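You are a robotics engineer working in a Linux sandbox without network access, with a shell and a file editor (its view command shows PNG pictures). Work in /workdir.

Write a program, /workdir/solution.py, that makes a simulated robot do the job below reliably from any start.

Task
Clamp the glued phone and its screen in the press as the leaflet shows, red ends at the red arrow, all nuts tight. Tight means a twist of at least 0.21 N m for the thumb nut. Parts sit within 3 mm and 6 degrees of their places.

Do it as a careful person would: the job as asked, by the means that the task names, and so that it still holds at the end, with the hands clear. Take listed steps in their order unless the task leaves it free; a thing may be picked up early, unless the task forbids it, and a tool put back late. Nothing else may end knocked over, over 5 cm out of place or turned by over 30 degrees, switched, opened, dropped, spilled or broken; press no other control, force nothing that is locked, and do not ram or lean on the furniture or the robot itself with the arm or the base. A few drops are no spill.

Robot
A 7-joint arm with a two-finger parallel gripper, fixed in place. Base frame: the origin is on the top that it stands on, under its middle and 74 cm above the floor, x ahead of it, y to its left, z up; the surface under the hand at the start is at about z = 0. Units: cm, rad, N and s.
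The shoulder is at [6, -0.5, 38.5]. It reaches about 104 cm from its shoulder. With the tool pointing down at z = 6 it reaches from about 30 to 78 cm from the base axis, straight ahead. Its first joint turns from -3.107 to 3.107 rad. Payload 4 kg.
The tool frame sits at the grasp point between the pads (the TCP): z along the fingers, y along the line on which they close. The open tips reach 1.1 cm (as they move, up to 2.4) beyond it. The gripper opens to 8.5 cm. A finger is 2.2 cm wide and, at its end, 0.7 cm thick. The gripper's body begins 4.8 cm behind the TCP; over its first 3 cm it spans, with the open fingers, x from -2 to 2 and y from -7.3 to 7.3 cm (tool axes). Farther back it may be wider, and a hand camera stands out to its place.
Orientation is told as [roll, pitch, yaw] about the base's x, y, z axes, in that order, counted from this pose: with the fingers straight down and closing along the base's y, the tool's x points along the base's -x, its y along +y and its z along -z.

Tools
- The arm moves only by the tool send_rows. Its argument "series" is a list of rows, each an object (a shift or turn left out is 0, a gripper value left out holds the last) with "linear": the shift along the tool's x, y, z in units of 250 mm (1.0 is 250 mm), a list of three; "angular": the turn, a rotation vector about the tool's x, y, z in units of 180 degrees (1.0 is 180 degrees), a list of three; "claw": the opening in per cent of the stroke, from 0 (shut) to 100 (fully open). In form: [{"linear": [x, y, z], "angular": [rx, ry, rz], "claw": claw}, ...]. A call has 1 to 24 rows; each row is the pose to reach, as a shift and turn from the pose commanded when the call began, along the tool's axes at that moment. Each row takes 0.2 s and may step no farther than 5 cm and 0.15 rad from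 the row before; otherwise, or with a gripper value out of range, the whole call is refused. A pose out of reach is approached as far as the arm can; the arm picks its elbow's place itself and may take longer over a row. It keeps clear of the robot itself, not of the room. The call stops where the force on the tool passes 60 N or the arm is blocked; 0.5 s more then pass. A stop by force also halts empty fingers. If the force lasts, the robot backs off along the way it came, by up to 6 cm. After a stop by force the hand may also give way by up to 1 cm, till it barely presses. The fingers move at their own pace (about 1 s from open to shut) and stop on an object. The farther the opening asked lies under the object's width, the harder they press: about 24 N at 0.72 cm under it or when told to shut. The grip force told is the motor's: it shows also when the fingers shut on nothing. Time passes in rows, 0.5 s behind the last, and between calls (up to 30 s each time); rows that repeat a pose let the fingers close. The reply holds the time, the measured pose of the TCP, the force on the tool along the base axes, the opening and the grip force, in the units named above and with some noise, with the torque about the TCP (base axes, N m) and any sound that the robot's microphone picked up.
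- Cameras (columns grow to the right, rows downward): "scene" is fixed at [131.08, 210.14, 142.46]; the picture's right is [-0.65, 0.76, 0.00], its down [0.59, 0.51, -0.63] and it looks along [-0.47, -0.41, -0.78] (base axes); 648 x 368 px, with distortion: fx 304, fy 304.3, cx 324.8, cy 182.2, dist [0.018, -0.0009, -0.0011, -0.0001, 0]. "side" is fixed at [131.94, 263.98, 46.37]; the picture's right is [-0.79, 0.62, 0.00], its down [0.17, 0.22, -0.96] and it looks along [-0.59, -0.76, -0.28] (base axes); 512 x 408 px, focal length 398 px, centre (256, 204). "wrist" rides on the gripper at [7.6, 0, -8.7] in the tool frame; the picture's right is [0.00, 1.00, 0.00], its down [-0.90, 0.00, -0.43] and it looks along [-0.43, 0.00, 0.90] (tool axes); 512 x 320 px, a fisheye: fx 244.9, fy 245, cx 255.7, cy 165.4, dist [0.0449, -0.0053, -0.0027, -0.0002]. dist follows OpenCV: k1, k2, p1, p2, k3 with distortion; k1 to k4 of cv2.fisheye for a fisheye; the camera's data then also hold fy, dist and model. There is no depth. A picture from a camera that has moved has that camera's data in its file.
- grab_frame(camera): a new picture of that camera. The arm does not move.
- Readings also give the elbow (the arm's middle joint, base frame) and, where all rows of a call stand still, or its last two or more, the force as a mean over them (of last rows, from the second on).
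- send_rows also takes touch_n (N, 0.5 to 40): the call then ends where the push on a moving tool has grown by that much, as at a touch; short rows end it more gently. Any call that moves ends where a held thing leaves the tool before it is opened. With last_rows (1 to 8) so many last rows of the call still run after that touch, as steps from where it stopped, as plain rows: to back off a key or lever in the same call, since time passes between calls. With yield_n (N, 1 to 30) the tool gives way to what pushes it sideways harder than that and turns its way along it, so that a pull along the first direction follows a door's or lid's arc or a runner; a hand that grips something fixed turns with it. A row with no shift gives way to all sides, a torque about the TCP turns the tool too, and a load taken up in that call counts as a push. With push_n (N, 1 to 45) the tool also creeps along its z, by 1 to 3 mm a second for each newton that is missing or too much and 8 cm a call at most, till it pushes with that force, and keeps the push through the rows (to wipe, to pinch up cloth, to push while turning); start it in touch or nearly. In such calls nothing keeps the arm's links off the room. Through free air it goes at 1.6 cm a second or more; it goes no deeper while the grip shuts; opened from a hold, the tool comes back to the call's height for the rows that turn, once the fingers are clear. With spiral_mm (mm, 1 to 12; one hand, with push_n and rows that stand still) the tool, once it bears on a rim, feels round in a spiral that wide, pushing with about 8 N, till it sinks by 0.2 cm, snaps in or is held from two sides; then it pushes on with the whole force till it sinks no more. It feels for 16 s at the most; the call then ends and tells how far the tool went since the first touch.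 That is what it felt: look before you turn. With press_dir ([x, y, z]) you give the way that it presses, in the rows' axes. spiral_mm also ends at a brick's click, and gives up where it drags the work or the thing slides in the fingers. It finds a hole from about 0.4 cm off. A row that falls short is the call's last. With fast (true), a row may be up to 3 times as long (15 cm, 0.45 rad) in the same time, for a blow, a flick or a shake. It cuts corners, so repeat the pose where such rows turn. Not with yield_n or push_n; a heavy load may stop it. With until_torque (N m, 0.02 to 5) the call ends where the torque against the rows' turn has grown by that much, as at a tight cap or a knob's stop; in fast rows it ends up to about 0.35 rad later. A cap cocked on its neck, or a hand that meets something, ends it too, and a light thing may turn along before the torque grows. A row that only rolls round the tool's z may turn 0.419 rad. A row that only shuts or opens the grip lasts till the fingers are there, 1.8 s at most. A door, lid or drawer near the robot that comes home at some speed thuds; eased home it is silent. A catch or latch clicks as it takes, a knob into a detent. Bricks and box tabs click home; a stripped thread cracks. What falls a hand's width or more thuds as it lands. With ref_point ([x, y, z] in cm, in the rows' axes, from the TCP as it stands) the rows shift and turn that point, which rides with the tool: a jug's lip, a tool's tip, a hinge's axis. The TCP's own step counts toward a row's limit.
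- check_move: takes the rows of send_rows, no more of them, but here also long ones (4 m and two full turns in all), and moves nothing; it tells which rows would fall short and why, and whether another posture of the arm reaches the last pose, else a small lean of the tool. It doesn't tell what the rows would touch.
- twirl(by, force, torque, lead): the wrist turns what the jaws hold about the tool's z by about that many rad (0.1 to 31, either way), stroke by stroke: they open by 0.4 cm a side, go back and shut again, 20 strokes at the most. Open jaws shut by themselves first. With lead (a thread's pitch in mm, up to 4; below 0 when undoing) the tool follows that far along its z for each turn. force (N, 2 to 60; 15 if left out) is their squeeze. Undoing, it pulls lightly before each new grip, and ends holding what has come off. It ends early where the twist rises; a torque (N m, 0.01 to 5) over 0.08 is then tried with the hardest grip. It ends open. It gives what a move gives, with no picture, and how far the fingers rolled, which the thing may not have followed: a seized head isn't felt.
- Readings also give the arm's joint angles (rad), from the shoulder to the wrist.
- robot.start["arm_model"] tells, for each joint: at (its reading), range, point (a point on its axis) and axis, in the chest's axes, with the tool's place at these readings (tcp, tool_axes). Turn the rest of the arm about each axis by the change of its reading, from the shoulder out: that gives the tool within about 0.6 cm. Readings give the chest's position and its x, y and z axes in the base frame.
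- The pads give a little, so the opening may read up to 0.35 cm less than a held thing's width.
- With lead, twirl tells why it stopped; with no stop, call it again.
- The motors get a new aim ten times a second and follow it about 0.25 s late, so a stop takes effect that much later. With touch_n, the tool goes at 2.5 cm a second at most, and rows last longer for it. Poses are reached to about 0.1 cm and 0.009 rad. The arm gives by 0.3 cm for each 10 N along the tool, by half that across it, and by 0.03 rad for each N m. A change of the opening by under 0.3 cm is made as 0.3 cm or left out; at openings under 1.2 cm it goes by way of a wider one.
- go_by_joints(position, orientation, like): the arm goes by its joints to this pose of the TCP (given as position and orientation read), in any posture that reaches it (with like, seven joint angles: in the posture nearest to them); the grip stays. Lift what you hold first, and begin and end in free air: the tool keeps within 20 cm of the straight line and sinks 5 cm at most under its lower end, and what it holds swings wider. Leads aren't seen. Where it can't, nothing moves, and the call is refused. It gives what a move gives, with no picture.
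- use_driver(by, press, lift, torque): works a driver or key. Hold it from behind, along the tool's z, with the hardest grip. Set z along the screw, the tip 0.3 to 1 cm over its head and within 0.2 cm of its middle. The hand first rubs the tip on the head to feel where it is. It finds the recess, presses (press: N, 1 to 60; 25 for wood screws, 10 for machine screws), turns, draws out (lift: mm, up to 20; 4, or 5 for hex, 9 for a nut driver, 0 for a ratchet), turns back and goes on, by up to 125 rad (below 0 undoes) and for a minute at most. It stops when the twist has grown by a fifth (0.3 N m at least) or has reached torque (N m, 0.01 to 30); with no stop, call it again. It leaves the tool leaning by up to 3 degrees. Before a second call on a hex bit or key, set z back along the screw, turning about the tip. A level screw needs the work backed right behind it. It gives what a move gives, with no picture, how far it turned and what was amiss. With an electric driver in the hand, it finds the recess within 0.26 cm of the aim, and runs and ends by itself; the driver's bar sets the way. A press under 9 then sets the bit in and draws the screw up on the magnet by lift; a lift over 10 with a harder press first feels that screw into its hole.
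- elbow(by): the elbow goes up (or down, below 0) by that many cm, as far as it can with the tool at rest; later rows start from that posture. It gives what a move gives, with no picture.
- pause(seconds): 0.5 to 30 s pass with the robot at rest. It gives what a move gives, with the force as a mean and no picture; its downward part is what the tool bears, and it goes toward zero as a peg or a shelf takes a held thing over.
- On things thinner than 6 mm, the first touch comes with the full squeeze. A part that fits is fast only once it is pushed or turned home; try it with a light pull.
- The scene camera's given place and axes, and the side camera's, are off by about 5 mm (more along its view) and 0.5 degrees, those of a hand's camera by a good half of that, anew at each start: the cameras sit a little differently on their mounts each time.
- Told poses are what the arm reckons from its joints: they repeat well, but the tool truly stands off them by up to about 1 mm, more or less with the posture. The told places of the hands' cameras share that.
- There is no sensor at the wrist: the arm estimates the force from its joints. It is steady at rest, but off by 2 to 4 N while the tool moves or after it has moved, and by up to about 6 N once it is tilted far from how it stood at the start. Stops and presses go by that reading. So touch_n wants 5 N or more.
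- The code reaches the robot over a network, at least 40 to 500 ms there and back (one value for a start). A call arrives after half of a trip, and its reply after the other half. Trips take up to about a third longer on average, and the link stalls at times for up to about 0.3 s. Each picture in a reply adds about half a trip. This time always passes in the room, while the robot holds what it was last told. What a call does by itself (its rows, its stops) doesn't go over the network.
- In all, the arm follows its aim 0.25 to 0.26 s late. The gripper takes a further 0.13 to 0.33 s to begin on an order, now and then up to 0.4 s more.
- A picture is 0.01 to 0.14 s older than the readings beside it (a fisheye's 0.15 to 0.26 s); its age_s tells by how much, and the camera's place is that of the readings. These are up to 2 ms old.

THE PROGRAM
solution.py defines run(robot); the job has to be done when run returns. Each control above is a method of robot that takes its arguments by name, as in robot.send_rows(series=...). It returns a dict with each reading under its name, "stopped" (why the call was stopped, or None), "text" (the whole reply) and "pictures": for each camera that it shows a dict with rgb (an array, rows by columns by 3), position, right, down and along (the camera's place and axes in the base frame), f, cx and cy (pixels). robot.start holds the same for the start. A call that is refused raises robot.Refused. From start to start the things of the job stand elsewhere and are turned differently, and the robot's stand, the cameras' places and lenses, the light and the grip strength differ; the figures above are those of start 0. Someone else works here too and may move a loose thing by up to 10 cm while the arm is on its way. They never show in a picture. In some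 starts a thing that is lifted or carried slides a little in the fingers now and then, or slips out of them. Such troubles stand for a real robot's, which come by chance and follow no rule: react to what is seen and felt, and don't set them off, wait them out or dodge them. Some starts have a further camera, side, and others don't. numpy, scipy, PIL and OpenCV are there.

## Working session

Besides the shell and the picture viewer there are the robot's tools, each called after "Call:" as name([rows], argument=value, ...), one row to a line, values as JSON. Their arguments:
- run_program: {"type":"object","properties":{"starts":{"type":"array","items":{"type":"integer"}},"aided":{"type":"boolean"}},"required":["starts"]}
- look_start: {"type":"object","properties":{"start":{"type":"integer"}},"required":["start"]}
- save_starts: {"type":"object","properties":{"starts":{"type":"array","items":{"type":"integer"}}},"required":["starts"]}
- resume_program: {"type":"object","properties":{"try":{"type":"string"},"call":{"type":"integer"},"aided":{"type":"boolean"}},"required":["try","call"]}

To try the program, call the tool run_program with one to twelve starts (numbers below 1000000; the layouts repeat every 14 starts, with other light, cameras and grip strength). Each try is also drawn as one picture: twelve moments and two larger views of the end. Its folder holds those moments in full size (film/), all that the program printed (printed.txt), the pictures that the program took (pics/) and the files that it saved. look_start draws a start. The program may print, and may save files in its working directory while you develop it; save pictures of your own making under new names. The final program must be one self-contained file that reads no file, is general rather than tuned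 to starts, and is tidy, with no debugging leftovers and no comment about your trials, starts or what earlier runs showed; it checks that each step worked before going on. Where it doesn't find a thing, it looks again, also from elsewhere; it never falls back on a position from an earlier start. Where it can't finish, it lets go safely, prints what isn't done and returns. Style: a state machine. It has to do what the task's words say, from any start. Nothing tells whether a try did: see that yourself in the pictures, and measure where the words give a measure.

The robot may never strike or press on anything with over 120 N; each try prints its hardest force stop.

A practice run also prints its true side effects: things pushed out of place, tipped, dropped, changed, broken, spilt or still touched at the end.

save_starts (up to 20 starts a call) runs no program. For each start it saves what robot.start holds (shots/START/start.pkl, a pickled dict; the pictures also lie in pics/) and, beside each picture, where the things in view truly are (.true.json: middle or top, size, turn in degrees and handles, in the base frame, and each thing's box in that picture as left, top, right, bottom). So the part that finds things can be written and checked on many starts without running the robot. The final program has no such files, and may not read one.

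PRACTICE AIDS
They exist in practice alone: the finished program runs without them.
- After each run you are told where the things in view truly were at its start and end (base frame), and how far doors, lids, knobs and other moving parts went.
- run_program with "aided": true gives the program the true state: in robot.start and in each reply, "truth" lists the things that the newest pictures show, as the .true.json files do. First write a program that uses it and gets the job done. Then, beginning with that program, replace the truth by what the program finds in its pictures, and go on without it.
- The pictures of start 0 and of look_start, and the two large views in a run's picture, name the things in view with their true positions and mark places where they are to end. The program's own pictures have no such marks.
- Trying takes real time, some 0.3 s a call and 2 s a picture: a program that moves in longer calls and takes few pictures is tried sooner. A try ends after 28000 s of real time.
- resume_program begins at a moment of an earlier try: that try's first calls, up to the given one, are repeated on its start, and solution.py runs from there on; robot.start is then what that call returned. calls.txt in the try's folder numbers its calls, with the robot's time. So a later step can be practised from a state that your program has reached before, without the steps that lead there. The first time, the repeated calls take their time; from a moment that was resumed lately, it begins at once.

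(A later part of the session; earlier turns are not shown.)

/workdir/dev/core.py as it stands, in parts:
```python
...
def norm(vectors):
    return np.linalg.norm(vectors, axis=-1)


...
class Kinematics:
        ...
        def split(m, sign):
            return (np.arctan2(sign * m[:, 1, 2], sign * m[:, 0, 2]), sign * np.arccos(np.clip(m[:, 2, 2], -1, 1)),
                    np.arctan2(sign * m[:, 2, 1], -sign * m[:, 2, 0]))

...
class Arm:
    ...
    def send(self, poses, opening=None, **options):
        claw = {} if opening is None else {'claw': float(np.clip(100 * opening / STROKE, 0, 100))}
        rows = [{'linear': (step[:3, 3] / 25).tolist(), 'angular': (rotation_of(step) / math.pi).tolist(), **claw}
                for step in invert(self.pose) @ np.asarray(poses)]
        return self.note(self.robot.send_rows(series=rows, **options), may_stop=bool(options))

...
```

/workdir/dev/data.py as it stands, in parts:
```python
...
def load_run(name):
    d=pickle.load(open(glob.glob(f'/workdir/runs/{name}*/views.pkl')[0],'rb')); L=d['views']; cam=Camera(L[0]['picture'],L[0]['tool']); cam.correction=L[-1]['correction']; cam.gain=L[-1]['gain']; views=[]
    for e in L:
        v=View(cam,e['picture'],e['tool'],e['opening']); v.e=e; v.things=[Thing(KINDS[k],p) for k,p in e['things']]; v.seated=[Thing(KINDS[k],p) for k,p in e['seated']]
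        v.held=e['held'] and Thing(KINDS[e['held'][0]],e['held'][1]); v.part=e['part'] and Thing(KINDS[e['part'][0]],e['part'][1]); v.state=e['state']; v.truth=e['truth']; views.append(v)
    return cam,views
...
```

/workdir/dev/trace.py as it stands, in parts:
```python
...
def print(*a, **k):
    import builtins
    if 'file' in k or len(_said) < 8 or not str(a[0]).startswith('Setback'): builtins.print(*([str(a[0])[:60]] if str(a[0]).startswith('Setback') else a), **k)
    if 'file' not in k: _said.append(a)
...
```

Call:
run_program(starts=[1,2,4,12], aided=true)

```text
start 1: the program ran to its end; ended at 2589 s after 896 calls; force stops 0; side effects: none; picture: runs/018_start1/film.png
truly, at the start (base frame, cm): press base middle [47.6, 22.7, 4.1], turned -135.0 degrees; silicone pad middle [77.2, 49.1, 1.4], turned -36.0 degrees; glued phone middle [54.4, 51.7, 1.6], turned -149.0 degrees; new screen middle [67.7, 59.5, 1.3], turned -149.0 degrees; silicone pad middle [64.0, 37.3, 1.1], turned -100.0 degrees; clear press plate middle [35.2, -11.5, 1.9], turned -39.0 degrees; stop peg middle [37.2, 42.0, 1.9], turned 144.0 degrees; stop peg middle [36.0, 28.2, 1.9], turned -3.0 degrees; stop peg middle [58.1, 11.5, 1.9], turned 56.0 degrees; stop peg middle [40.4, 31.3, 1.9], turned 126.0 degrees; stop peg middle [35.9, 2.8, 1.9], turned 49.0 degrees; stop peg middle [15.2, 8.2, 1.9], turned -96.0 degrees; spring bush middle [32.3, 34.5, 0.7], turned -113.0 degrees; spring bush middle [26.4, 19.6, 0.7], turned -129.0 degrees; spring bush middle [56.4, 5.4, 0.7], turned 132.0 degrees; spring bush middle [23.9, 1.3, 0.7], turned 22.0 degrees
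truly, at the end (base frame, cm): press base middle [47.6, 22.7, 4.1], turned -135.0 degrees; silicone pad middle [47.7, 22.6, 3.9], turned -135.0 degrees; glued phone middle [47.7, 22.7, 2.8], turned -135.0 degrees; new screen middle [47.6, 22.6, 3.2], turned -135.0 degrees; silicone pad middle [47.7, 22.7, 1.9], turned -135.0 degrees; clear press plate middle [47.6, 22.7, 6.3], turned 45.0 degrees; stop peg middle [47.4, 17.1, 2.3], turned 57.0 degrees; stop peg middle [47.9, 28.1, 2.3], turned -79.0 degrees; stop peg middle [52.6, 27.6, 2.3], turned -127.0 degrees; stop peg middle [53.1, 22.8, 2.3], turned -100.0 degrees; stop peg middle [42.1, 22.5, 2.3], turned 158.0 degrees; spring bush middle [44.4, 13.2, 6.1], turned -98.0 degrees; spring bush middle [38.1, 19.6, 6.1], turned -23.0 degrees; thumb nut middle [38.0, 19.5, 7.5], turned -127.0 degrees; thumb nut middle [44.3, 13.1, 7.5], turned -75.0 degrees; thumb nut middle [50.8, 32.2, 7.5], turned 14.0 degrees
Setback: the finger tips do not feel the pad.
Setback: the arm fell short.
Done: the press is assembled and all four nuts are tight.

start 2: the program ran to its end; ended at 2378 s after 831 calls; force stops 0; side effects: none; picture: runs/018_start2/film.png
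truly, at the start (base frame, cm): press base middle [53.4, 17.1, 4.1], turned -133.0 degrees; silicone pad middle [81.6, 19.8, 0.5], turned 63.0 degrees; glued phone middle [64.7, 38.3, 1.6], turned -148.0 degrees; new screen middle [91.0, 42.0, 0.9], turned 53.0 degrees; silicone pad middle [69.4, 30.7, 1.7], turned -148.0 degrees; clear press plate middle [28.3, -19.1, 1.9], turned -130.0 degrees; stop peg middle [48.6, 26.5, 1.9], turned -142.0 degrees; stop peg middle [25.8, -1.4, 1.9], turned -145.0 degrees; stop peg middle [64.7, -0.6, 1.9], turned 50.0 degrees; stop peg middle [55.6, 4.7, 1.9], turned 124.0 degrees; stop peg middle [44.0, -12.0, 1.9], turned 77.0 degrees; stop peg middle [45.6, 0.5, 1.9], turned 163.0 degrees; spring bush middle [67.9, 1.2, 0.7], turned -127.0 degrees; spring bush middle [14.1, -6.8, 0.7], turned 62.0 degrees; spring bush middle [39.0, 16.7, 0.7], turned 30.0 degrees; spring bush middle [53.1, -9.9, 0.7], turned -106.0 degrees
truly, at the end (base frame, cm): press base middle [53.4, 17.1, 4.1], turned -133.0 degrees; silicone pad middle [53.4, 17.3, 3.9], turned -133.0 degrees; glued phone middle [53.4, 17.1, 2.8], turned -133.0 degrees; new screen middle [53.4, 17.1, 3.2], turned -133.0 degrees; silicone pad middle [53.4, 17.2, 1.9], turned -134.0 degrees; clear press plate middle [53.4, 17.2, 6.3], turned -133.0 degrees; stop peg middle [48.6, 12.0, 2.3], turned 40.0 degrees; stop peg middle [47.9, 16.8, 2.3], turned 172.0 degrees; stop peg middle [58.8, 17.5, 2.3], turned -98.0 degrees; stop peg middle [58.2, 22.2, 2.3], turned -40.0 degrees; stop peg middle [53.5, 22.6, 2.3], turned -176.0 degrees; stop peg middle [53.3, 11.7, 2.3], turned 120.0 degrees; thumb nut middle [43.9, 13.7, 7.5], turned 179.0 degrees; thumb nut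 middle [50.4, 7.5, 7.5], turned 18.0 degrees; thumb nut middle [62.8, 20.6, 7.5], turned -147.0 degrees; thumb nut middle [56.3, 26.8, 7.5], turned -141.0 degrees
Setback: the finger tips do not feel the screen.
Done: the press is assembled and all four nuts are tight.

start 4: the program ran to its end; ended at 1192 s after 543 calls; force stops 0; side effects: none; picture: runs/018_start4/film.png
truly, at the start (base frame, cm): press base middle [31.2, 18.4, 4.1], turned -127.0 degrees; silicone pad middle [-3.9, 47.0, 0.5], turned 62.0 degrees; glued phone middle [10.7, 23.5, 1.6], turned 0.0 degrees; new screen middle [-4.7, 23.6, 1.3], turned 0.0 degrees; silicone pad middle [10.8, 39.7, 1.2], turned -54.0 degrees; clear press plate middle [69.6, 43.3, 1.9], turned -28.0 degrees; stop peg middle [43.1, 41.3, 1.9], turned -154.0 degrees; stop peg middle [36.1, 46.4, 1.9], turned 106.0 degrees; spring bush middle [51.4, 32.0, 0.7], turned 133.0 degrees; spring bush middle [67.5, 24.6, 0.7], turned 36.0 degrees; spring bush middle [62.7, 26.6, 0.7], turned -37.0 degrees; thumb nut middle [17.4, 46.2, 0.8], turned -46.0 degrees; thumb nut middle [27.9, 37.1, 0.8], turned 161.0 degrees; thumb nut middle [23.2, 46.8, 0.8], turned -58.0 degrees; thumb nut middle [34.0, 42.0, 0.8], turned 17.0 degrees; press leaflet middle [32.8, 60.8, 13.3], turned -2.0 degrees
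truly, at the end (base frame, cm): press base middle [31.2, 18.4, 4.1], turned -127.0 degrees; silicone pad middle [31.1, 18.3, 1.9], turned -127.0 degrees; glued phone middle [31.2, 18.4, 2.8], turned -127.0 degrees; new screen middle [-4.7, 23.5, 1.3], turned 0.0 degrees; silicone pad middle [11.1, 40.6, 1.1], turned -48.0 degrees; clear press plate middle [69.6, 43.3, 1.9], turned -28.0 degrees; stop peg middle [25.7, 17.4, 2.3], turned 65.0 degrees; stop peg middle [36.6, 19.3, 2.3], turned 114.0 degrees; stop peg middle [26.9, 12.8, 2.3], turned -140.0 degrees; stop peg middle [31.8, 12.9, 2.3], turned 178.0 degrees; thumb nut middle [27.9, 37.1, 0.8], turned 161.0 degrees; thumb nut middle [34.0, 42.0, 0.8], turned 17.0 degrees; stacking board middle [3.0, 28.0, 0.6], turned 0.0 degrees
Setback: the held thing left the tool; the commanded pose is
Setback: the pad is not where it was.
Setback: the held thing left the tool; the commanded pose is
Setback: there is no free way for the arm.
Setback: there is no free way for the arm.
Setback: there is no free way for the arm.
Setback: there is no free way for the arm.
Setback: there is no free way for the arm.
Not done: screen, pad, plate, bush, bush, bush, bush, nut, nut, nut, nut, tightening the nuts

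start 12: the program ran to its end; ended at 2724 s after 920 calls; force stops 0; side effects: none; picture: runs/018_start12/film.png
truly, at the start (base frame, cm): press base middle [48.8, -10.6, 4.1], turned -45.0 degrees; silicone pad middle [42.8, 20.1, 0.5], turned 118.0 degrees; glued phone middle [35.1, 10.7, 1.6], turned 139.0 degrees; new screen middle [20.2, 19.8, 1.3], turned 135.0 degrees; silicone pad middle [22.3, -16.9, 0.5], turned -42.0 degrees; clear press plate middle [82.7, -27.5, 1.9], turned 122.0 degrees; stop peg middle [62.0, -6.3, 1.9], turned 71.0 degrees; stop peg middle [40.1, -17.2, 1.9], turned -53.0 degrees; stop peg middle [63.4, -9.7, 1.9], turned 107.0 degrees; stop peg middle [77.4, -12.0, 1.9], turned 44.0 degrees; stop peg middle [84.4, -46.2, 1.9], turned -82.0 degrees; stop peg middle [55.0, -43.9, 1.9], turned 82.0 degrees; spring bush middle [73.4, -43.5, 0.7], turned 136.0 degrees; spring bush middle [61.0, -57.2, 0.7], turned -33.0 degrees; spring bush middle [67.1, -7.2, 0.7], turned -4.0 degrees; spring bush middle [59.5, -46.8, 0.7], turned -106.0 degrees
truly, at the end (base frame, cm): press base middle [48.8, -10.6, 4.1], turned -45.0 degrees; silicone pad middle [48.7, -10.6, 1.9], turned 135.0 degrees; glued phone middle [48.7, -10.5, 2.8], turned -45.0 degrees; new screen middle [48.8, -10.6, 3.2], turned -45.0 degrees; silicone pad middle [48.9, -10.7, 3.9], turned -45.0 degrees; clear press plate middle [48.8, -10.7, 6.3], turned -45.0 degrees; stop peg middle [43.8, -5.6, 2.3], turned 10.0 degrees; stop peg middle [53.7, -15.5, 2.3], turned -109.0 degrees; stop peg middle [43.3, -10.4, 2.3], turned 16.0 degrees; stop peg middle [48.5, -5.1, 2.3], turned -120.0 degrees; stop peg middle [49.0, -16.1,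 2.3], turned -173.0 degrees; stop peg middle [54.2, -10.8, 2.3], turned -9.0 degrees; spring bush middle [45.6, -1.1, 6.1], turned -80.0 degrees; spring bush middle [39.3, -7.4, 6.1], turned -80.0 degrees; thumb nut middle [39.2, -7.4, 7.5], turned -170.0 degrees; thumb nut middle [58.3, -13.8, 7.5], turned -33.0 degrees
Setback: there is no free way for the arm.
Setback: stopped in row 6: the held thing left the tool; the
Done: the press is assembled and all four nuts are tight.
```

```bash
cd /workdir; grep -E "twirl|^TIGHTEN|^FINISH|^REACH" runs/018_start2/log.txt | sed -e "s/'by': \([0-9.]\{4\}\)[0-9]*, 'force': 20, //; s/, 'lead': 1.25//; s/the twist at the wrist rose to the torque asked for/FIRM/; s/\] \[[^]]*\]$/]/; s/, /,/g; s/F \[[^]]*\] //" | cut -c1-150
```

```text
  #575 twirl {'torque': 0.15} t 1108 [56.25,26.63,9.9] op 4.22  12.566 5 [-0.06,0.23,-0.12] [-0.001,-0.002,1.599]
  #579 twirl {'torque': 0.15} t 1173 [56.24,26.68,9.72] op 4.22  12.566 5 [0.17,0.01,-0.13] [0.004,-0.021,1.595]
  #583 twirl {'torque': 0.15} t 1236 [56.23,26.67,9.35] op 4.14  12.566 5 [0.19,0.19,-0.22] [-0.003,-0.021,1.599]
  #610 twirl {'torque': 0.15} t 1353 [50.4,7.44,9.76] op 4.48  12.566 6 [0.19,0.26,-0.13] [0.002,-0.042,2.128]
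  #614 twirl {'torque': 0.15} t 1416 [50.37,7.47,9.72] op 4.22  12.566 6 [0.04,0.11,-0.09] [-0.012,-0.016,2.124]
  #618 twirl {'torque': 0.15} t 1480 [50.42,7.46,9.51] op 4.22  12.566 6 [0.01,0.29,-0.13] [0.002,-0.016,2.131]
  #646 twirl {'torque': 0.15} t 1585 [62.77,20.5,9.71] op 4.37  12.566 5 [-0.06,0.08,-0.08] [-0.012,-0.015,1.337]
  #650 twirl {'torque': 0.15} t 1648 [62.78,20.55,9.99] op 4.22  12.566 5 [0.19,0.03,-0.08] [-0.007,-0.025,1.34]
  #654 twirl {'torque': 0.15} t 1711 [62.76,20.53,9.64] op 4.22  12.566 5 [0.05,0.05,-0.12] [-0.017,-0.025,1.342]
  #658 twirl {'torque': 0.15} t 1726 [62.73,20.42,9.65] op 4.22 FIRM 0.192 2 [0.09,0.04,-0.2] [0.007,-0.016,1.047]
  #662 twirl {'torque': 0.15} t 1740 [62.74,20.44,9.52] op 4.22 FIRM 0.0 2 [0.14,0.02,-0.15] [0.006,-0.016,1.04]
  #692 twirl {'torque': 0.15} t 1837 [43.85,13.66,10.03] op 4.48  12.566 5 [0.15,-0.12,-0.04] [-0.011,0.021,2.904]
  #696 twirl {'torque': 0.15} t 1891 [43.83,13.7,9.67] op 4.22  12.566 5 [0.04,-0.06,-0.1] [-0.014,-0.012,-0.234]
  #700 twirl {'torque': 0.15} t 1963 [43.81,13.67,9.54] op 4.22 FIRM 12.095 6 [0.1,0.14,-0.01] [-0.017,-0.003,0.602]
TIGHTEN #703  left 0 (2407s)
REACH_NUT #703  left 0 (2407s)
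  #710 twirl {'torque': 0.1} t 1988 [56.26,26.75,9.41] op 4.22 FIRM 0.192 2 [0.01,-0.11,0.08] [-0.006,-0.002,1.349]
  #714 twirl {'torque': 0.15} t 2002 [56.26,26.65,9.41] op 4.22 FIRM 0.035 2 [0.11,0.05,-0.06] [0.003,0.0,1.295]
  #718 twirl {'torque': 0.2} t 2017 [56.24,26.63,9.38] op 4.22 FIRM 0.035 2 [0.06,0.09,-0.14] [0.002,0.0,1.138]
  #722 twirl {'torque': 0.25} t 2031 [56.26,26.74,9.34] op 4.22 FIRM 0.0 2 [0.07,-0.1,-0.14] [0.0,0.0,1.117]
  #726 twirl {'torque': 0.3} t 2046 [56.28,26.75,9.47] op 4.22 FIRM 0.017 2 [0.11,-0.09,-0.14] [0.0,-0.001,1.068]
REACH_NUT #729  left 0 (2616s)
  #735 twirl {'torque': 0.1} t 2074 [50.37,7.45,9.34] op 4.44 FIRM 0.175 2 [0.17,0.16,-0.1] [0.003,0.0,-3.076]
  #739 twirl {'torque': 0.15} t 2088 [50.35,7.48,9.45] op 4.29 FIRM 0.035 2 [0.09,0.0,-0.18] [0.004,0.0,3.103]
  #743 twirl {'torque': 0.2} t 2102 [50.36,7.48,9.44] op 4.22 FIRM 0.0 2 [0.17,0.01,-0.2] [0.002,0.0,3.1]
  #747 twirl {'torque': 0.25} t 2116 [50.37,7.48,9.43] op 4.22 FIRM 0.0 2 [0.22,0.18,-0.1] [0.002,-0.002,3.091]
  #751 twirl {'torque': 0.3} t 2131 [50.38,7.48,9.42] op 4.22 FIRM 0.017 2 [0.02,0.14,-0.22] [0.0,-0.002,3.072]
REACH_NUT #754  left 0 (2797s)
  #760 twirl {'torque': 0.1} t 2158 [62.75,20.46,9.42] op 4.51 FIRM 0.035 2 [-0.07,0.0,-0.15] [-0.002,0.0,1.311]
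  #764 twirl {'torque': 0.15} t 2172 [62.74,20.45,9.47] op 4.4 FIRM 0.017 2 [0.11,-0.19,-0.03] [0.0,-0.001,1.128]
  #768 twirl {'torque': 0.2} t 2187 [62.79,20.53,9.43] op 4.22 FIRM 0.035 2 [0.21,-0.03,-0.04] [0.0,-0.003,1.052]
  #772 twirl {'torque': 0.25} t 2201 [62.78,20.57,9.42] op 4.22 FIRM 0.017 2 [0.15,0.04,-0.11] [0.0,-0.003,1.026]
  #776 twirl {'torque': 0.3} t 2216 [62.78,20.52,9.43] op 4.22 FIRM 0.017 2 [0.14,0.04,-0.17] [0.0,-0.004,0.974]
REACH_NUT #779  left 0 (2964s)
  #786 twirl {'torque': 0.1} t 2242 [43.84,13.59,9.42] op 4.4 FIRM 0.559 2 [0.07,0.09,-0.14] [0.004,0.0,1.129]
  #790 twirl {'torque': 0.15} t 2258 [43.85,13.68,9.39] op 4.4 FIRM 0.192 2 [0.03,-0.02,-0.15] [0.0,-0.002,0.784]
  #794 twirl {'torque': 0.2} t 2272 [43.83,13.64,9.43] op 4.22 FIRM 0.017 2 [0.02,0.07,-0.05] [-0.002,-0.002,0.696]
  #798 twirl {'torque': 0.25} t 2287 [43.83,13.65,9.42] op 4.22 FIRM 0.0 2 [0.03,-0.11,-0.25] [-0.002,-0.002,0.656]
  #802 twirl {'torque': 0.3} t 2301 [43.84,13.66,9.41] op 4.22 FIRM 0.017 2 [0.13,-0.11,-0.14] [0.0,-0.002,0.628]
TIGHTEN #805  left 0 (3147s)
REACH_NUT #805  left 0 (3147s)
  #811 twirl {'by': 1.5,'force': 20,'torque': 0.35} t 2323 [43.84,13.68,9.4] op 4.4 FIRM 0.175 2 [-0.02,-0.12,-0.03] [0.0,0.0,0.595]
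  #815 twirl {'by': 1.5,'force': 20,'torque': 0.4} t 2337 [43.87,13.69,9.41] op 4.22 FIRM 0.017 2 [-0.01,-0.1,-0.12] [0.0,0.0,0.562]
  #819 twirl {'by': 1.5,'force': 20,'torque': 0.45} t 2352 [43.82,13.68,9.41] op 4.22 FIRM 0.017 2 [0.12,0.01,-0.07] [0.0,0.0,0.417]
  #823 twirl {'by': 1.5,'force': 20,'torque': 0.5} t 2366 [43.89,13.7,9.39] op 4.22 FIRM 0.017 2 [-0.01,-0.04,-0.09] [0.0,0.0,0.372]
FINISH #827  left 0 (3292s)
```

View /workdir/runs/018_start2/film.png

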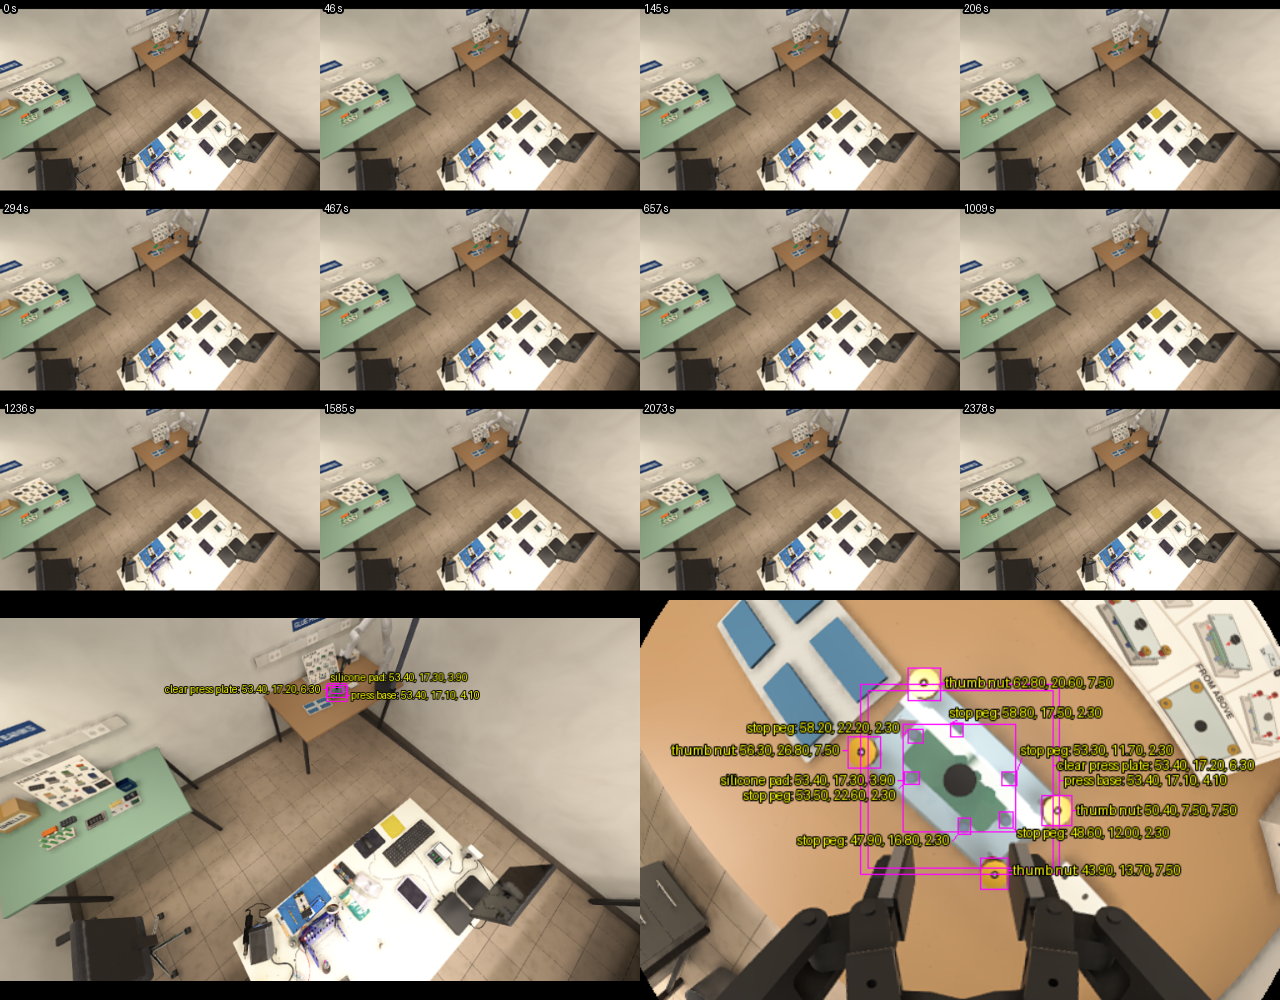

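```bash
cd /workdir && cat > tmp/k.py <<'EOF'
from data import *
import re
for run in sys.argv[1:]:
    cam,views=load_run(run); log=open(glob.glob(f'/workdir/runs/{run}*/log.txt')[0]).read()
    tw={int(m[1]):(float(m[2]),m[3]) for m in re.finditer(r"#(\d+) twirl .*'torque': ([\d.]+).*?\} t .*? op [\d.]+ (.*?) \d+ \[",log)}
    last=None;line=''
    for v in views:
        n=v.e['call']-2
        if v.state=='reach_nut' or n in tw:
            ts=[t for t in v.truth if t['name']=='thumb nut' and norm(np.array(t['centre'][:2])-v.tool[:2,3])<1.5]; b=[t for t in v.truth if t['name']=='press base']
            if not ts: continue
            t=ts[0]; key=tuple(np.round(t['centre'][:2]))
            if v.state=='reach_nut' and n not in tw or key!=last: line+=f"\n{key[0]:.0f},{key[1]:.0f}: "
            last=key
            line+=(f"[{tw[n][0]}{'F' if 'rose' in tw[n][1] else ''} {tw[n][1].split()[-1]}]" if n in tw else '')+f" {t['yaw']:.0f}° z{t['centre'][2]} "
    print(run,line)
EOF
./py tmp/k.py 018_start2 018_start1 018_start12
```

```text
018_start2 
50,8: [0.15 12.566] 54° z8.0 [0.15 12.566] 54° z7.8 [0.15 12.566] 54° z7.5 
44,14: [0.15 12.566] -126° z8.0 [0.15 12.566] -126° z7.8 [0.15F 12.095] -124° z7.5 
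50,8: [0.1F 0.175] 33° z7.5 [0.15F 0.035] 20° z7.5 [0.2F 0.0] 20° z7.5 [0.25F 0.0] 19° z7.5 [0.3F 0.017] 18° z7.5 
44,14:  -124° z7.5 [0.1F 0.559] -147° z7.5 [0.15F 0.192] -157° z7.5 [0.2F 0.017] -162° z7.5 [0.25F 0.0] -165° z7.5 [0.3F 0.017] -167° z7.5 
44,14:  -167° z7.5 [0.35F 0.175] -168° z7.5 [0.4F 0.017] -170° z7.5 [0.45F 0.017] -178° z7.5 [0.5F 0.017] 179° z7.5 
018_start1 
44,13: [0.15 12.566] -53° z8.0 [0.15 12.566] -53° z7.8 [0.15F 11.99] -48° z7.5 
38,20: [0.15 12.566] -98° z8.0 [0.15 12.566] -97° z7.8 [0.15 12.566] -98° z7.5 
44,13:  -48° z7.5 [0.1F 0.0] -48° z7.5 [0.15F 0.0] -50° z7.5 [0.2F 0.035] -54° z7.5 [0.25F 0.017] -67° z7.5 [0.3F 0.768] -73° z7.5 
38,20:  -98° z7.5 [0.1F 0.0] -103° z7.5 [0.15F 0.017] -119° z7.5 [0.2F 0.0] -121° z7.5 [0.25F 0.0] -121° z7.5 [0.3F 0.0] -122° z7.5 
44,13:  -73° z7.5 [0.3F 0.035] -75° z7.5 
38,20:  -122° z7.5 [0.3F 0.017] -122° z7.5 
38,20:  -122° z7.5 [0.35F 0.175] -123° z7.5 [0.4F 0.017] -126° z7.5 [0.45F 0.017] -126° z7.5 [0.5F 0.0] -127° z7.5 
018_start12 
```

```bash
cd /workdir && ./lg 018_start1/../018_start1 2>/dev/null | head -0; for r in 018_start1/ 018_start2/; do sed -e 's/; the commanded pose.*//' -e 's/send_rows//' -e 's/the force on the tool changed by as much as was asked/TOUCH/' -e "s/'touch_n': /t/" -e 's/, /,/g' runs/$r/log.txt | grep -B2 -A16 "^DRAG" | cut -c1-190 | head -48; echo; done; grep -B8 "AFTER_SETBACK.*fell short" runs/018_start1/log.txt | cut -c1-250
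```

```text
CHOOSE #335 pad left 10 (493s)
  move cost 0.5 at [72.8,51.9,4.9] lean 24 q [0.7,1.3,-0.0,0.5,0.2,1.0,-0.6] pull [-4.0,-6.9,0.0]
DRAG #335 pad left 10 (513s)
  #336  {'claw': 0} t 654 [46.32,21.29,12.01] F [-1.0,0.0,-1.0] op 0.0 
  fit pad v80x1 s=0.79 d=[0.36,-0.22,-0.06] r=[3.2,-0.1,0.7] z=0.85 err [0.01,-0.01,-0.05] yaw 0.4 tilt 7.1/8
  fit pad v80x1 s=0.79 d=[0.0,0.01,-0.0] r=[-0.0,0.0,-0.2] z=0.87 err [0.01,-0.01,-0.03] yaw 0.5 tilt 7.5/8
  fit pad v80x1 s=0.79 d=[0.0,-0.0,-0.01] r=[-0.2,0.1,0.0] z=0.86 err [0.01,-0.01,-0.04] yaw 0.4 tilt 7.4/8
  fit pad v80x1 s=0.79 d=[-0.0,0.0,-0.0] r=[-0.0,0.0,-0.2] z=0.87 err [0.01,-0.01,-0.03] yaw 0.5 tilt 7.5/8
  #343  {t10} t 671 [72.85,51.3,6.09] F [0.0,-1.0,1.0] op 0.0 
  #344  {t5} t 674 [73.02,51.56,4.8] F [-1.0,-1.0,5.0] op 0.0 
AFTER_SETBACK #344 pad left 10 (535s) the finger tips do not feel the pad
RECOVER #344 pad left 10 (535s)
  #345  {'claw': 79} t 676 [73.02,51.59,4.78] F [0.0,-1.0,-0.0] op 6.66 
  #346   t 679 [70.57,51.14,15.38] F [-1.0,-0.0,-2.0] op 6.66 
CHOOSE #346 pad left 10 (539s)
EXAMINE #346 pad left 10 (539s)
  things []
  missing {} walls 2
CHOOSE #357 pad left 10 (551s)
  move cost 1.2 at [77.3,48.4,4.4] lean 36 q [0.8,1.3,0.0,0.7,0.6,0.8,-1.1] pull [-4.0,-6.9,0.0]
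DRAG #357 pad left 10 (573s)
  #358  {'claw': 0} t 720 [71.02,44.12,13.9] F [-1.0,0.0,-2.0] op 0.0 
  fit pad v84x1 s=0.90 d=[-0.18,0.03,-0.13] r=[0.2,0.5,0.1] z=0.71 err [-0.04,-0.13,-0.1] yaw 0.8 tilt 7.8/7
  fit pad v84x1 s=0.90 d=[-0.05,0.02,-0.0] r=[0.0,0.0,-0.2] z=0.84 err [-0.09,-0.11,0.04] yaw 0.8 tilt 7.3/7
  fit pad v84x1 s=0.89 d=[0.04,-0.02,-0.12] r=[0.1,0.6,0.1] z=0.72 err [-0.04,-0.12,-0.08] yaw 0.9 tilt 7.7/7
  fit pad v84x1 s=0.91 d=[-0.04,0.01,-0.0] r=[0.0,0.0,-0.3] z=0.84 err [-0.09,-0.11,0.04] yaw 0.8 tilt 7.3/7
  #363  {t10} t 735 [76.72,48.39,5.48] F [-0.0,0.0,0.0] op 0.0 
  #364  {t5} t 738 [76.96,48.41,4.39] F [1.0,-1.0,1.0] op 0.0 stopped in row 12: TOUCH
  #365  {'push_n': 7} t 743 [73.15,41.66,4.28] F [2.0,0.0,7.0] op 0.0 
  #366   t 744 [72.86,41.47,4.57] F [1.0,-1.0,1.0] op 0.0 
AFTER_SETBACK #366 pad left 10 (599s) the arm fell short
RECOVER #366 pad left 10 (599s)
  #367  {'claw': 79} t 746 [72.9,41.52,4.59] F [1.0,-0.0,0.0] op 6.73 
  #368   t 749 [73.85,48.46,14.78] F [-0.0,-0.0,-0.0] op 6.73 
CHOOSE #368 pad left 10 (601s)
EXAMINE #368 pad left 10 (601s)
  things [('pad',[74.2,41.9,1.0],4,'err [0.02,-0.07,-0.3] yaw 0.4 tilt 4.5/7')]
--
CHOOSE #379 pad left 10 (610s)
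  move cost 0.5 at [73.8,41.9,4.1] lean 24 q [0.7,1.2,-0.0,0.8,0.3,0.9,-0.9] pull [-4.0,-6.9,0.0]
DRAG #379 pad left 10 (633s)
  #380  {'claw': 0} t 790 [74.98,40.77,13.94] F [-1.0,-2.0,-1.0] op 0.0 
  fit pad v88x1 s=0.85 d=[-0.04,0.04,0.16] r=[3.0,-0.2,0.1] z=0.67 err [-0.02,-0.05,-0.13] yaw 0.7 tilt 6.5/7
  fit pad v88x1 s=0.84 d=[-0.01,-0.03,0.0] r=[0.0,-0.0,-0.1] z=0.60 err [-0.02,-0.06,-0.2] yaw 0.6 tilt 5.7/7
  fit pad v88x1 s=0.85 d=[0.01,0.03,0.08] r=[2.6,-1.1,-0.1] z=0.68 err [-0.02,-0.06,-0.12] yaw 0.7 tilt 6.7/7
  fit pad v88x1 s=0.84 d=[-0.01,-0.03,0.0] r=[0.0,-0.0,-0.2] z=0.60 err [-0.01,-0.06,-0.2] yaw 0.6 tilt 5.7/7
  #385  {t10} t 804 [73.66,41.87,5.33] F [0.0,-0.0,-0.0] op 0.0 
  #386  {t5} t 807 [73.78,41.97,4.41] F [1.0,1.0,1.0] op 0.0 stopped in row 10: TOUCH

CHOOSE #268 screen left 11 (398s)
  move cost 3.6 at [87.5,38.0,4.2] lean 36 q [0.4,1.2,-0.0,0.8,-0.1,0.5,0.2] pull [-4.5,0.0,0.0]
DRAG #268 screen left 11 (413s)
  #269  {'claw': 0} t 529 [53.28,17.09,11.69] F [1.0,-1.0,-1.0] op 0.0 
  fit screen v68x1 s=1.00 d=[0.04,-0.05,0.04] r=[-0.1,-0.1,0.0] z=0.81 err [-0.13,-0.09,0.06] yaw -0.2 tilt 7.3/7
  fit screen v68x1 s=1.00 d=[-0.0,-0.01,-0.0] r=[-0.0,0.0,-0.1] z=0.80 err [-0.13,-0.1,0.05] yaw -0.2 tilt 6.9/7
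  fit screen v68x1 s=1.00 d=[-0.0,0.0,0.02] r=[-0.6,0.1,-0.0] z=0.82 err [-0.13,-0.1,0.07] yaw -0.2 tilt 7.3/7
  fit screen v68x1 s=1.00 d=[0.0,-0.0,-0.0] r=[-0.0,0.0,-0.1] z=0.80 err [-0.13,-0.1,0.05] yaw -0.2 tilt 6.9/7
  #274  {t10} t 539 [87.26,37.74,5.19] F [1.0,-0.0,3.0] op 0.0 
  #275  {t5} t 542 [87.53,37.93,3.76] F [0.0,0.0,4.0] op 0.0 
AFTER_SETBACK #275 screen left 11 (427s) the finger tips do not feel the screen
RECOVER #275 screen left 11 (427s)
  #276  {'claw': 79} t 544 [87.48,37.94,3.46] F [1.0,1.0,3.0] op 6.81 
  #277   t 547 [84.47,36.18,14.47] F [1.0,1.0,2.0] op 6.81 
CHOOSE #277 screen left 11 (430s)
EXAMINE #277 screen left 11 (430s)
  things [('screen',[89.6,44.0,0.7],7,'err [-0.1,-0.08,-0.15] yaw 0.4 tilt 7.0/7')]
  missing {} walls 2
CHOOSE #286 screen left 11 (440s)

  fit pad v84x1 s=0.90 d=[-0.18, 0.03, -0.13] r=[0.2, 0.5, 0.1] z=0.71 err [-0.04, -0.13, -0.1] yaw 0.8 tilt 7.8/7
  fit pad v84x1 s=0.90 d=[-0.05, 0.02, -0.0] r=[0.0, 0.0, -0.2] z=0.84 err [-0.09, -0.11, 0.04] yaw 0.8 tilt 7.3/7
  fit pad v84x1 s=0.89 d=[0.04, -0.02, -0.12] r=[0.1, 0.6, 0.1] z=0.72 err [-0.04, -0.12, -0.08] yaw 0.9 tilt 7.7/7
  fit pad v84x1 s=0.91 d=[-0.04, 0.01, -0.0] r=[0.0, 0.0, -0.3] z=0.84 err [-0.09, -0.11, 0.04] yaw 0.8 tilt 7.3/7
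  #363 send_rows {'touch_n': 10} t 735 [76.72, 48.39, 5.48] F [-0.0, 0.0, 0.0] op 0.0 
  #364 send_rows {'touch_n': 5} t 738 [76.96, 48.41, 4.39] F [1.0, -1.0, 1.0] op 0.0 stopped in row 12: the force on the tool changed by as much as was asked; the commanded pose now lies on the row's line, as far along as the tool got
  #365 send_rows {'push_n': 7} t 743 [73.15, 41.66, 4.28] F [2.0, 0.0, 7.0] op 0.0 
  #366 send_rows  t 744 [72.86, 41.47, 4.57] F [1.0, -1.0, 1.0] op 0.0 
AFTER_SETBACK #366 pad left 10 (599s) the arm fell short
```

```bash
cd /workdir && grep -B6 -A4 "AFTER_SETBACK.*no free way" runs/018_start12/log.txt | cut -c1-250; ./lg 018_start4 "CHOOSE.*phone" | grep -v "^  fit" | head -120 | cut -c1-230
```

```text
  #207 go_by_joints REFUSED it found no way there; nothing moved [-0.33, 1.15, 0.01, 0.99, -0.3, 0.26, -0.25] -> [-0.11, 0.92, -0.05, 1.61, -1.5, -0.45, 0.33] [73.3, -17.7, 15.8]
  #208 go_by_joints REFUSED it found no way there; nothing moved [-0.33, 1.15, 0.01, 0.99, -0.3, 0.26, -0.25] -> [-0.11, 0.92, -0.05, 1.61, -1.48, -0.45, 0.31] [73.4, -17.6, 15.9]
  #209 go_by_joints REFUSED it found no way there; nothing moved [-0.33, 1.15, 0.01, 0.99, -0.3, 0.26, -0.25] -> [-0.12, 0.86, -0.07, 1.6, -1.53, -0.49, 0.38] [74.0, -18.7, 20.1]
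  #210 go_by_joints REFUSED it found no way there; nothing moved [-0.33, 1.15, 0.01, 0.99, -0.3, 0.26, -0.25] -> [0.0, 0.78, 0.2, 1.78, -1.55, -0.29, 0.32] [67.4, -20.3, 19.5]
  #211 go_by_joints REFUSED it found no way there; nothing moved [-0.33, 1.15, 0.01, 0.99, -0.3, 0.26, -0.25] -> [-0.14, 0.78, -0.18, 1.83, -1.45, -0.58, 0.24] [66.3, -15.4, 18.8]
  #212 go_by_joints REFUSED it found no way there; nothing moved [-0.33, 1.15, 0.01, 0.99, -0.3, 0.26, -0.25] -> [-0.13, 0.96, 0.01, 1.33, -1.59, -0.43, 0.57] [82.9, -23.4, 23.5]
AFTER_SETBACK #212 peg left 14 (349s) there is no free way for the arm
RECOVER #212 peg left 14 (349s)
PARK #212 peg left 14 (349s)
  fit peg v51x1 s=1.00 d=[-0.0, -0.02, -0.06] r=[-0.1, -0.0, 0.0] z=6.40 err [0.02, 0.03, -0.1] yaw 0.0 tilt 0.1/1
  #218 send_rows {'touch_n': 10} t 463 [67.96, -15.15, 5.37] F [2.0, 2.0, 1.0] op 1.4 
CHOOSE #305 phone left 12 (441s)
  move cost 13.0 at [14,23.6,3.5] lean 24 q [1.2,0.8,0.6,2.1,-0.9,1,0.1] 
TAKE #305 phone left 12 (442s)
  #306  {'claw': 91} t 588 [31.18,18.33,12.04] F [0,0,-2] op 7.75 
  #313  {t10} t 603 [15.98,24.78,7.17] F [1,2,2] op 7.75 
  #316  {t10} t 606 [14.7,23.96,4.94] F [0,2,3] op 7.75 
  #317  {t8} t 608 [13.88,23.54,3.52] F [2,2,2] op 7.75 
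  #318  {'claw': 57} t 610 [13.88,23.54,3.52] F [2,2,0] op 5.89 
  #319   t 612 [19.26,26.88,12.64] F [0,0,-1] op 5.89 
CARRY #319 phone left 12 (457s)
PARK #321 phone left 12 (459s)
  #326  {t10} t 623 [-0.29,50.39,3.12] F [1,1,2] op 5.89 
  #327  {t6} t 626 [-0.49,50.47,2.31] F [0,0,1] op 5.89 stopped in row 8: TOUCH
  #328  {'claw': 79} t 627 [-0.41,50.4,2.3] F [-1,1,0] op 6.79 
  #329   t 629 [-0.35,50.34,8.68] F [1,1,0] op 6.79 
  move cost 1.3 at [-0.2,50.4,2.2] lean 24 q [1.5,0.9,0.1,1.8,-0.9,0.6,-0.9] 
CHOOSE #329 phone left 12 (471s)
  move cost 0.6 at [-3.4,51.2,2] lean 0 q [1.4,0.9,-0.6,1.6,0.6,0.9,0.7] 
TAKE #329 phone left 12 (471s)
  #330  {'claw': 91} t 631 [-0.31,50.4,8.72] F [0,1,1] op 7.81 
  #336  {t10} t 642 [-3.38,51.27,6.38] F [-1,1,3] op 7.81 
  #339  {t10} t 646 [-3.42,51.15,3.65] F [0,1,2] op 7.81 
  #340  {t8} t 647 [-3.44,51.19,2.06] F [1,2,3] op 7.81 
  #341  {'claw': 57} t 649 [-3.44,51.19,2.06] F [0,0,1] op 5.89 
  #342   t 652 [-3.37,51.21,13.01] F [0,1,-2] op 5.89 
CARRY #342 phone left 12 (484s)
  #346 go_by_joints  t 657 [11.13,38.91,15.95] F [-1,1,1] op 4.8 the held thing left the tool
AFTER_SETBACK #346 phone left 12 (489s) the held thing left the tool
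RECOVER #346 phone left 12 (490s)
CHOOSE #346 phone left 12 (490s)
EXAMINE #346 phone left 12 (490s)
  things [('phone',[12.7,40.5,1.7],13,'err [0.03,-0.01,-0.06] yaw 0.1 tilt 13.3/15')]
  missing {'pad': 1} walls 2
CHOOSE #356 phone left 12 (506s)
  move cost 0.4 at [13,40.7,3.4] lean 13 q [1.3,0.8,0,1.7,-0.2,0.9,0.9] 
TAKE #356 phone left 12 (506s)
  #357  {'claw': 91} t 685 [14.29,37.23,15.69] F [-1,0,1] op 7.81 
  #361  {t10} t 694 [13.37,41.02,7.62] F [1,2,2] op 7.81 
  #364  {t10} t 697 [13.3,40.87,5.1] F [1,2,1] op 7.81 
  #365  {t8} t 699 [13.15,40.73,3.43] F [-1,1,3] op 7.81 
  #366  {'claw': 57} t 701 [13.13,40.74,3.42] F [1,0,1] op 5.89 
  #367   t 704 [14.01,41.5,14.32] F [0,1,-1] op 5.89 
CARRY #367 phone left 12 (520s)
  move cost 0.4 at [31.1,18.4,4.3] lean 0 q [-0.1,0.9,-1,2.3,1.3,0.8,-1] 
SEAT #372 phone left 12 (528s)
  #375  {t10} t 716 [31.15,18.42,7.11] F [-1,1,1] op 5.89 
  #378  {t10} t 718 [31.12,18.41,6.67] F [-1,1,1] op 5.89 
  #379  {t10} t 722 [31.16,18.29,4.56] F [-1,1,5] op 5.89 
  #382  {'claw': 79} t 725 [31.17,18.3,4.42] F [-1,1,3] op 6.79 
  #383   t 727 [31.12,18.33,11.83] F [-1,1,0] op 6.79 
CONFIRM #383 phone left 12 (543s)
CHOOSE #385 phone left 12 (545s)
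  move cost 0.4 at [31.1,18.4,4.3] lean 0 q [-0.1,0.9,-1,2.3,1.3,0.8,-1] 
CHOOSE #385 screen left 11 (545s)
  move cost 16.4 at [-9.6,23.5,3.3] lean 36 q [2.8,0.9,0.5,1.8,0,1,0.7] 
TAKE #385 screen left 11 (547s)
  #386  {'claw': 91} t 731 [31.11,18.33,11.79] F [-1,0,-1] op 7.81 
AFTER_SETBACK #386 screen left 11 (569s) there is no free way for the arm
RECOVER #386 screen left 11 (569s)
CHOOSE #386 screen left 11 (569s)
EXAMINE #386 screen left 11 (569s)
  things [('pad',[11,40.6,1.2],6,'err [-0.07,0.02,0.06] yaw 1.0 tilt 6.0/6')]
  missing {} walls 2
CHOOSE #398 screen left 11 (590s)
  move cost 16.4 at [-9.9,23.5,3.2] lean 48 q [2.9,1.1,0.4,1.6,0.1,1.2,-2.5] 
TAKE #398 screen left 11 (591s)
  #399  {'claw': 91} t 776 [-3.75,28.99,13.93] F [-1,1,0] op 7.81 
AFTER_SETBACK #399 screen left 11 (602s) there is no free way for the arm
RECOVER #399 screen left 11 (602s)
CHOOSE #399 screen left 11 (602s)
EXAMINE #399 screen left 11 (602s)
  things []
  missing {} walls 2
CHOOSE #410 screen left 11 (620s)
  move cost 18.4 at [-8.4,23.6,3.2] lean 48 q [2.8,1.1,0.4,1.5,0.1,1.2,-2.6] 
TAKE #410 screen left 11 (621s)
  #411  {'claw': 91} t 816 [-3.99,29.04,13.95] F [-2,2,1] op 7.81 
AFTER_SETBACK #411 screen left 11 (628s) there is no free way for the arm
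RECOVER #411 screen left 11 (628s)
CHOOSE #411 screen left 11 (628s)
EXAMINE #411 screen left 11 (628s)
  things []
  missing {} walls 2
CHOOSE #422 screen left 11 (643s)
  move cost 20.4 at [-9.6,23.5,3.3] lean 36 q [2.8,0.9,0.5,1.8,0,1,0.7] 
TAKE #422 screen left 11 (644s)
  #423  {'claw': 91} t 850 [-0.46,25.06,13.91] F [0,3,0] op 7.81 
AFTER_SETBACK #423 screen left 11 (650s) there is no free way for the arm
RECOVER #423 screen left 11 (650s)
CHOOSE #423 screen left 11 (650s)
EXAMINE #423 screen left 11 (650s)
  things []
  missing {} walls 2
CHOOSE #434 screen left 11 (663s)
  move cost 20.4 at [-9.9,23.6,3.2] lean 48 q [2.9,1.1,0.4,1.6,0.1,1.2,-2.5] 
TAKE #434 screen left 11 (664s)
  #435  {'claw': 91} t 881 [-3.69,29.03,13.92] F [-1,2,1] op 7.81 
AFTER_SETBACK #435 screen left 11 (671s) there is no free way for the arm
RECOVER #435 screen left 11 (671s)
CHOOSE #435 screen left 11 (671s)
EXAMINE #435 screen left 11 (671s)
  things []
  missing {} walls 2
CHOOSE #446 screen left 11 (687s)
  move cost 22.4 at [-8.3,23.5,3.2] lean 48 q [2.8,1.1,0.4,1.5,0.1,1.2,-2.6] 
TAKE #446 screen left 11 (688s)
  #447  {'claw': 91} t 918 [-4.01,29.1,13.86] F [-1,0,2] op 7.81 
AFTER_SETBACK #447 screen left 11 (695s) there is no free way for the arm
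RECOVER #447 screen left 11 (695s)
CHOOSE #447 screen left 11 (695s)
EXAMINE #447 screen left 11 (695s)
  things []
  missing {} walls 2
CHOOSE #458 screen left 11 (709s)
  move cost 24.4 at [-9.9,23.5,3.2] lean 48 q [2.9,1.1,0.4,1.6,0.1,1.2,-2.5] 
TAKE #458 screen left 11 (710s)
  #459  {'claw': 91} t 952 [-0.44,25.04,13.91] F [0,2,2] op 7.81 
AFTER_SETBACK #459 screen left 11 (714s) there is no free way for the arm
RECOVER #459 screen left 11 (714s)
CHOOSE #459 screen left 11 (714s)
```

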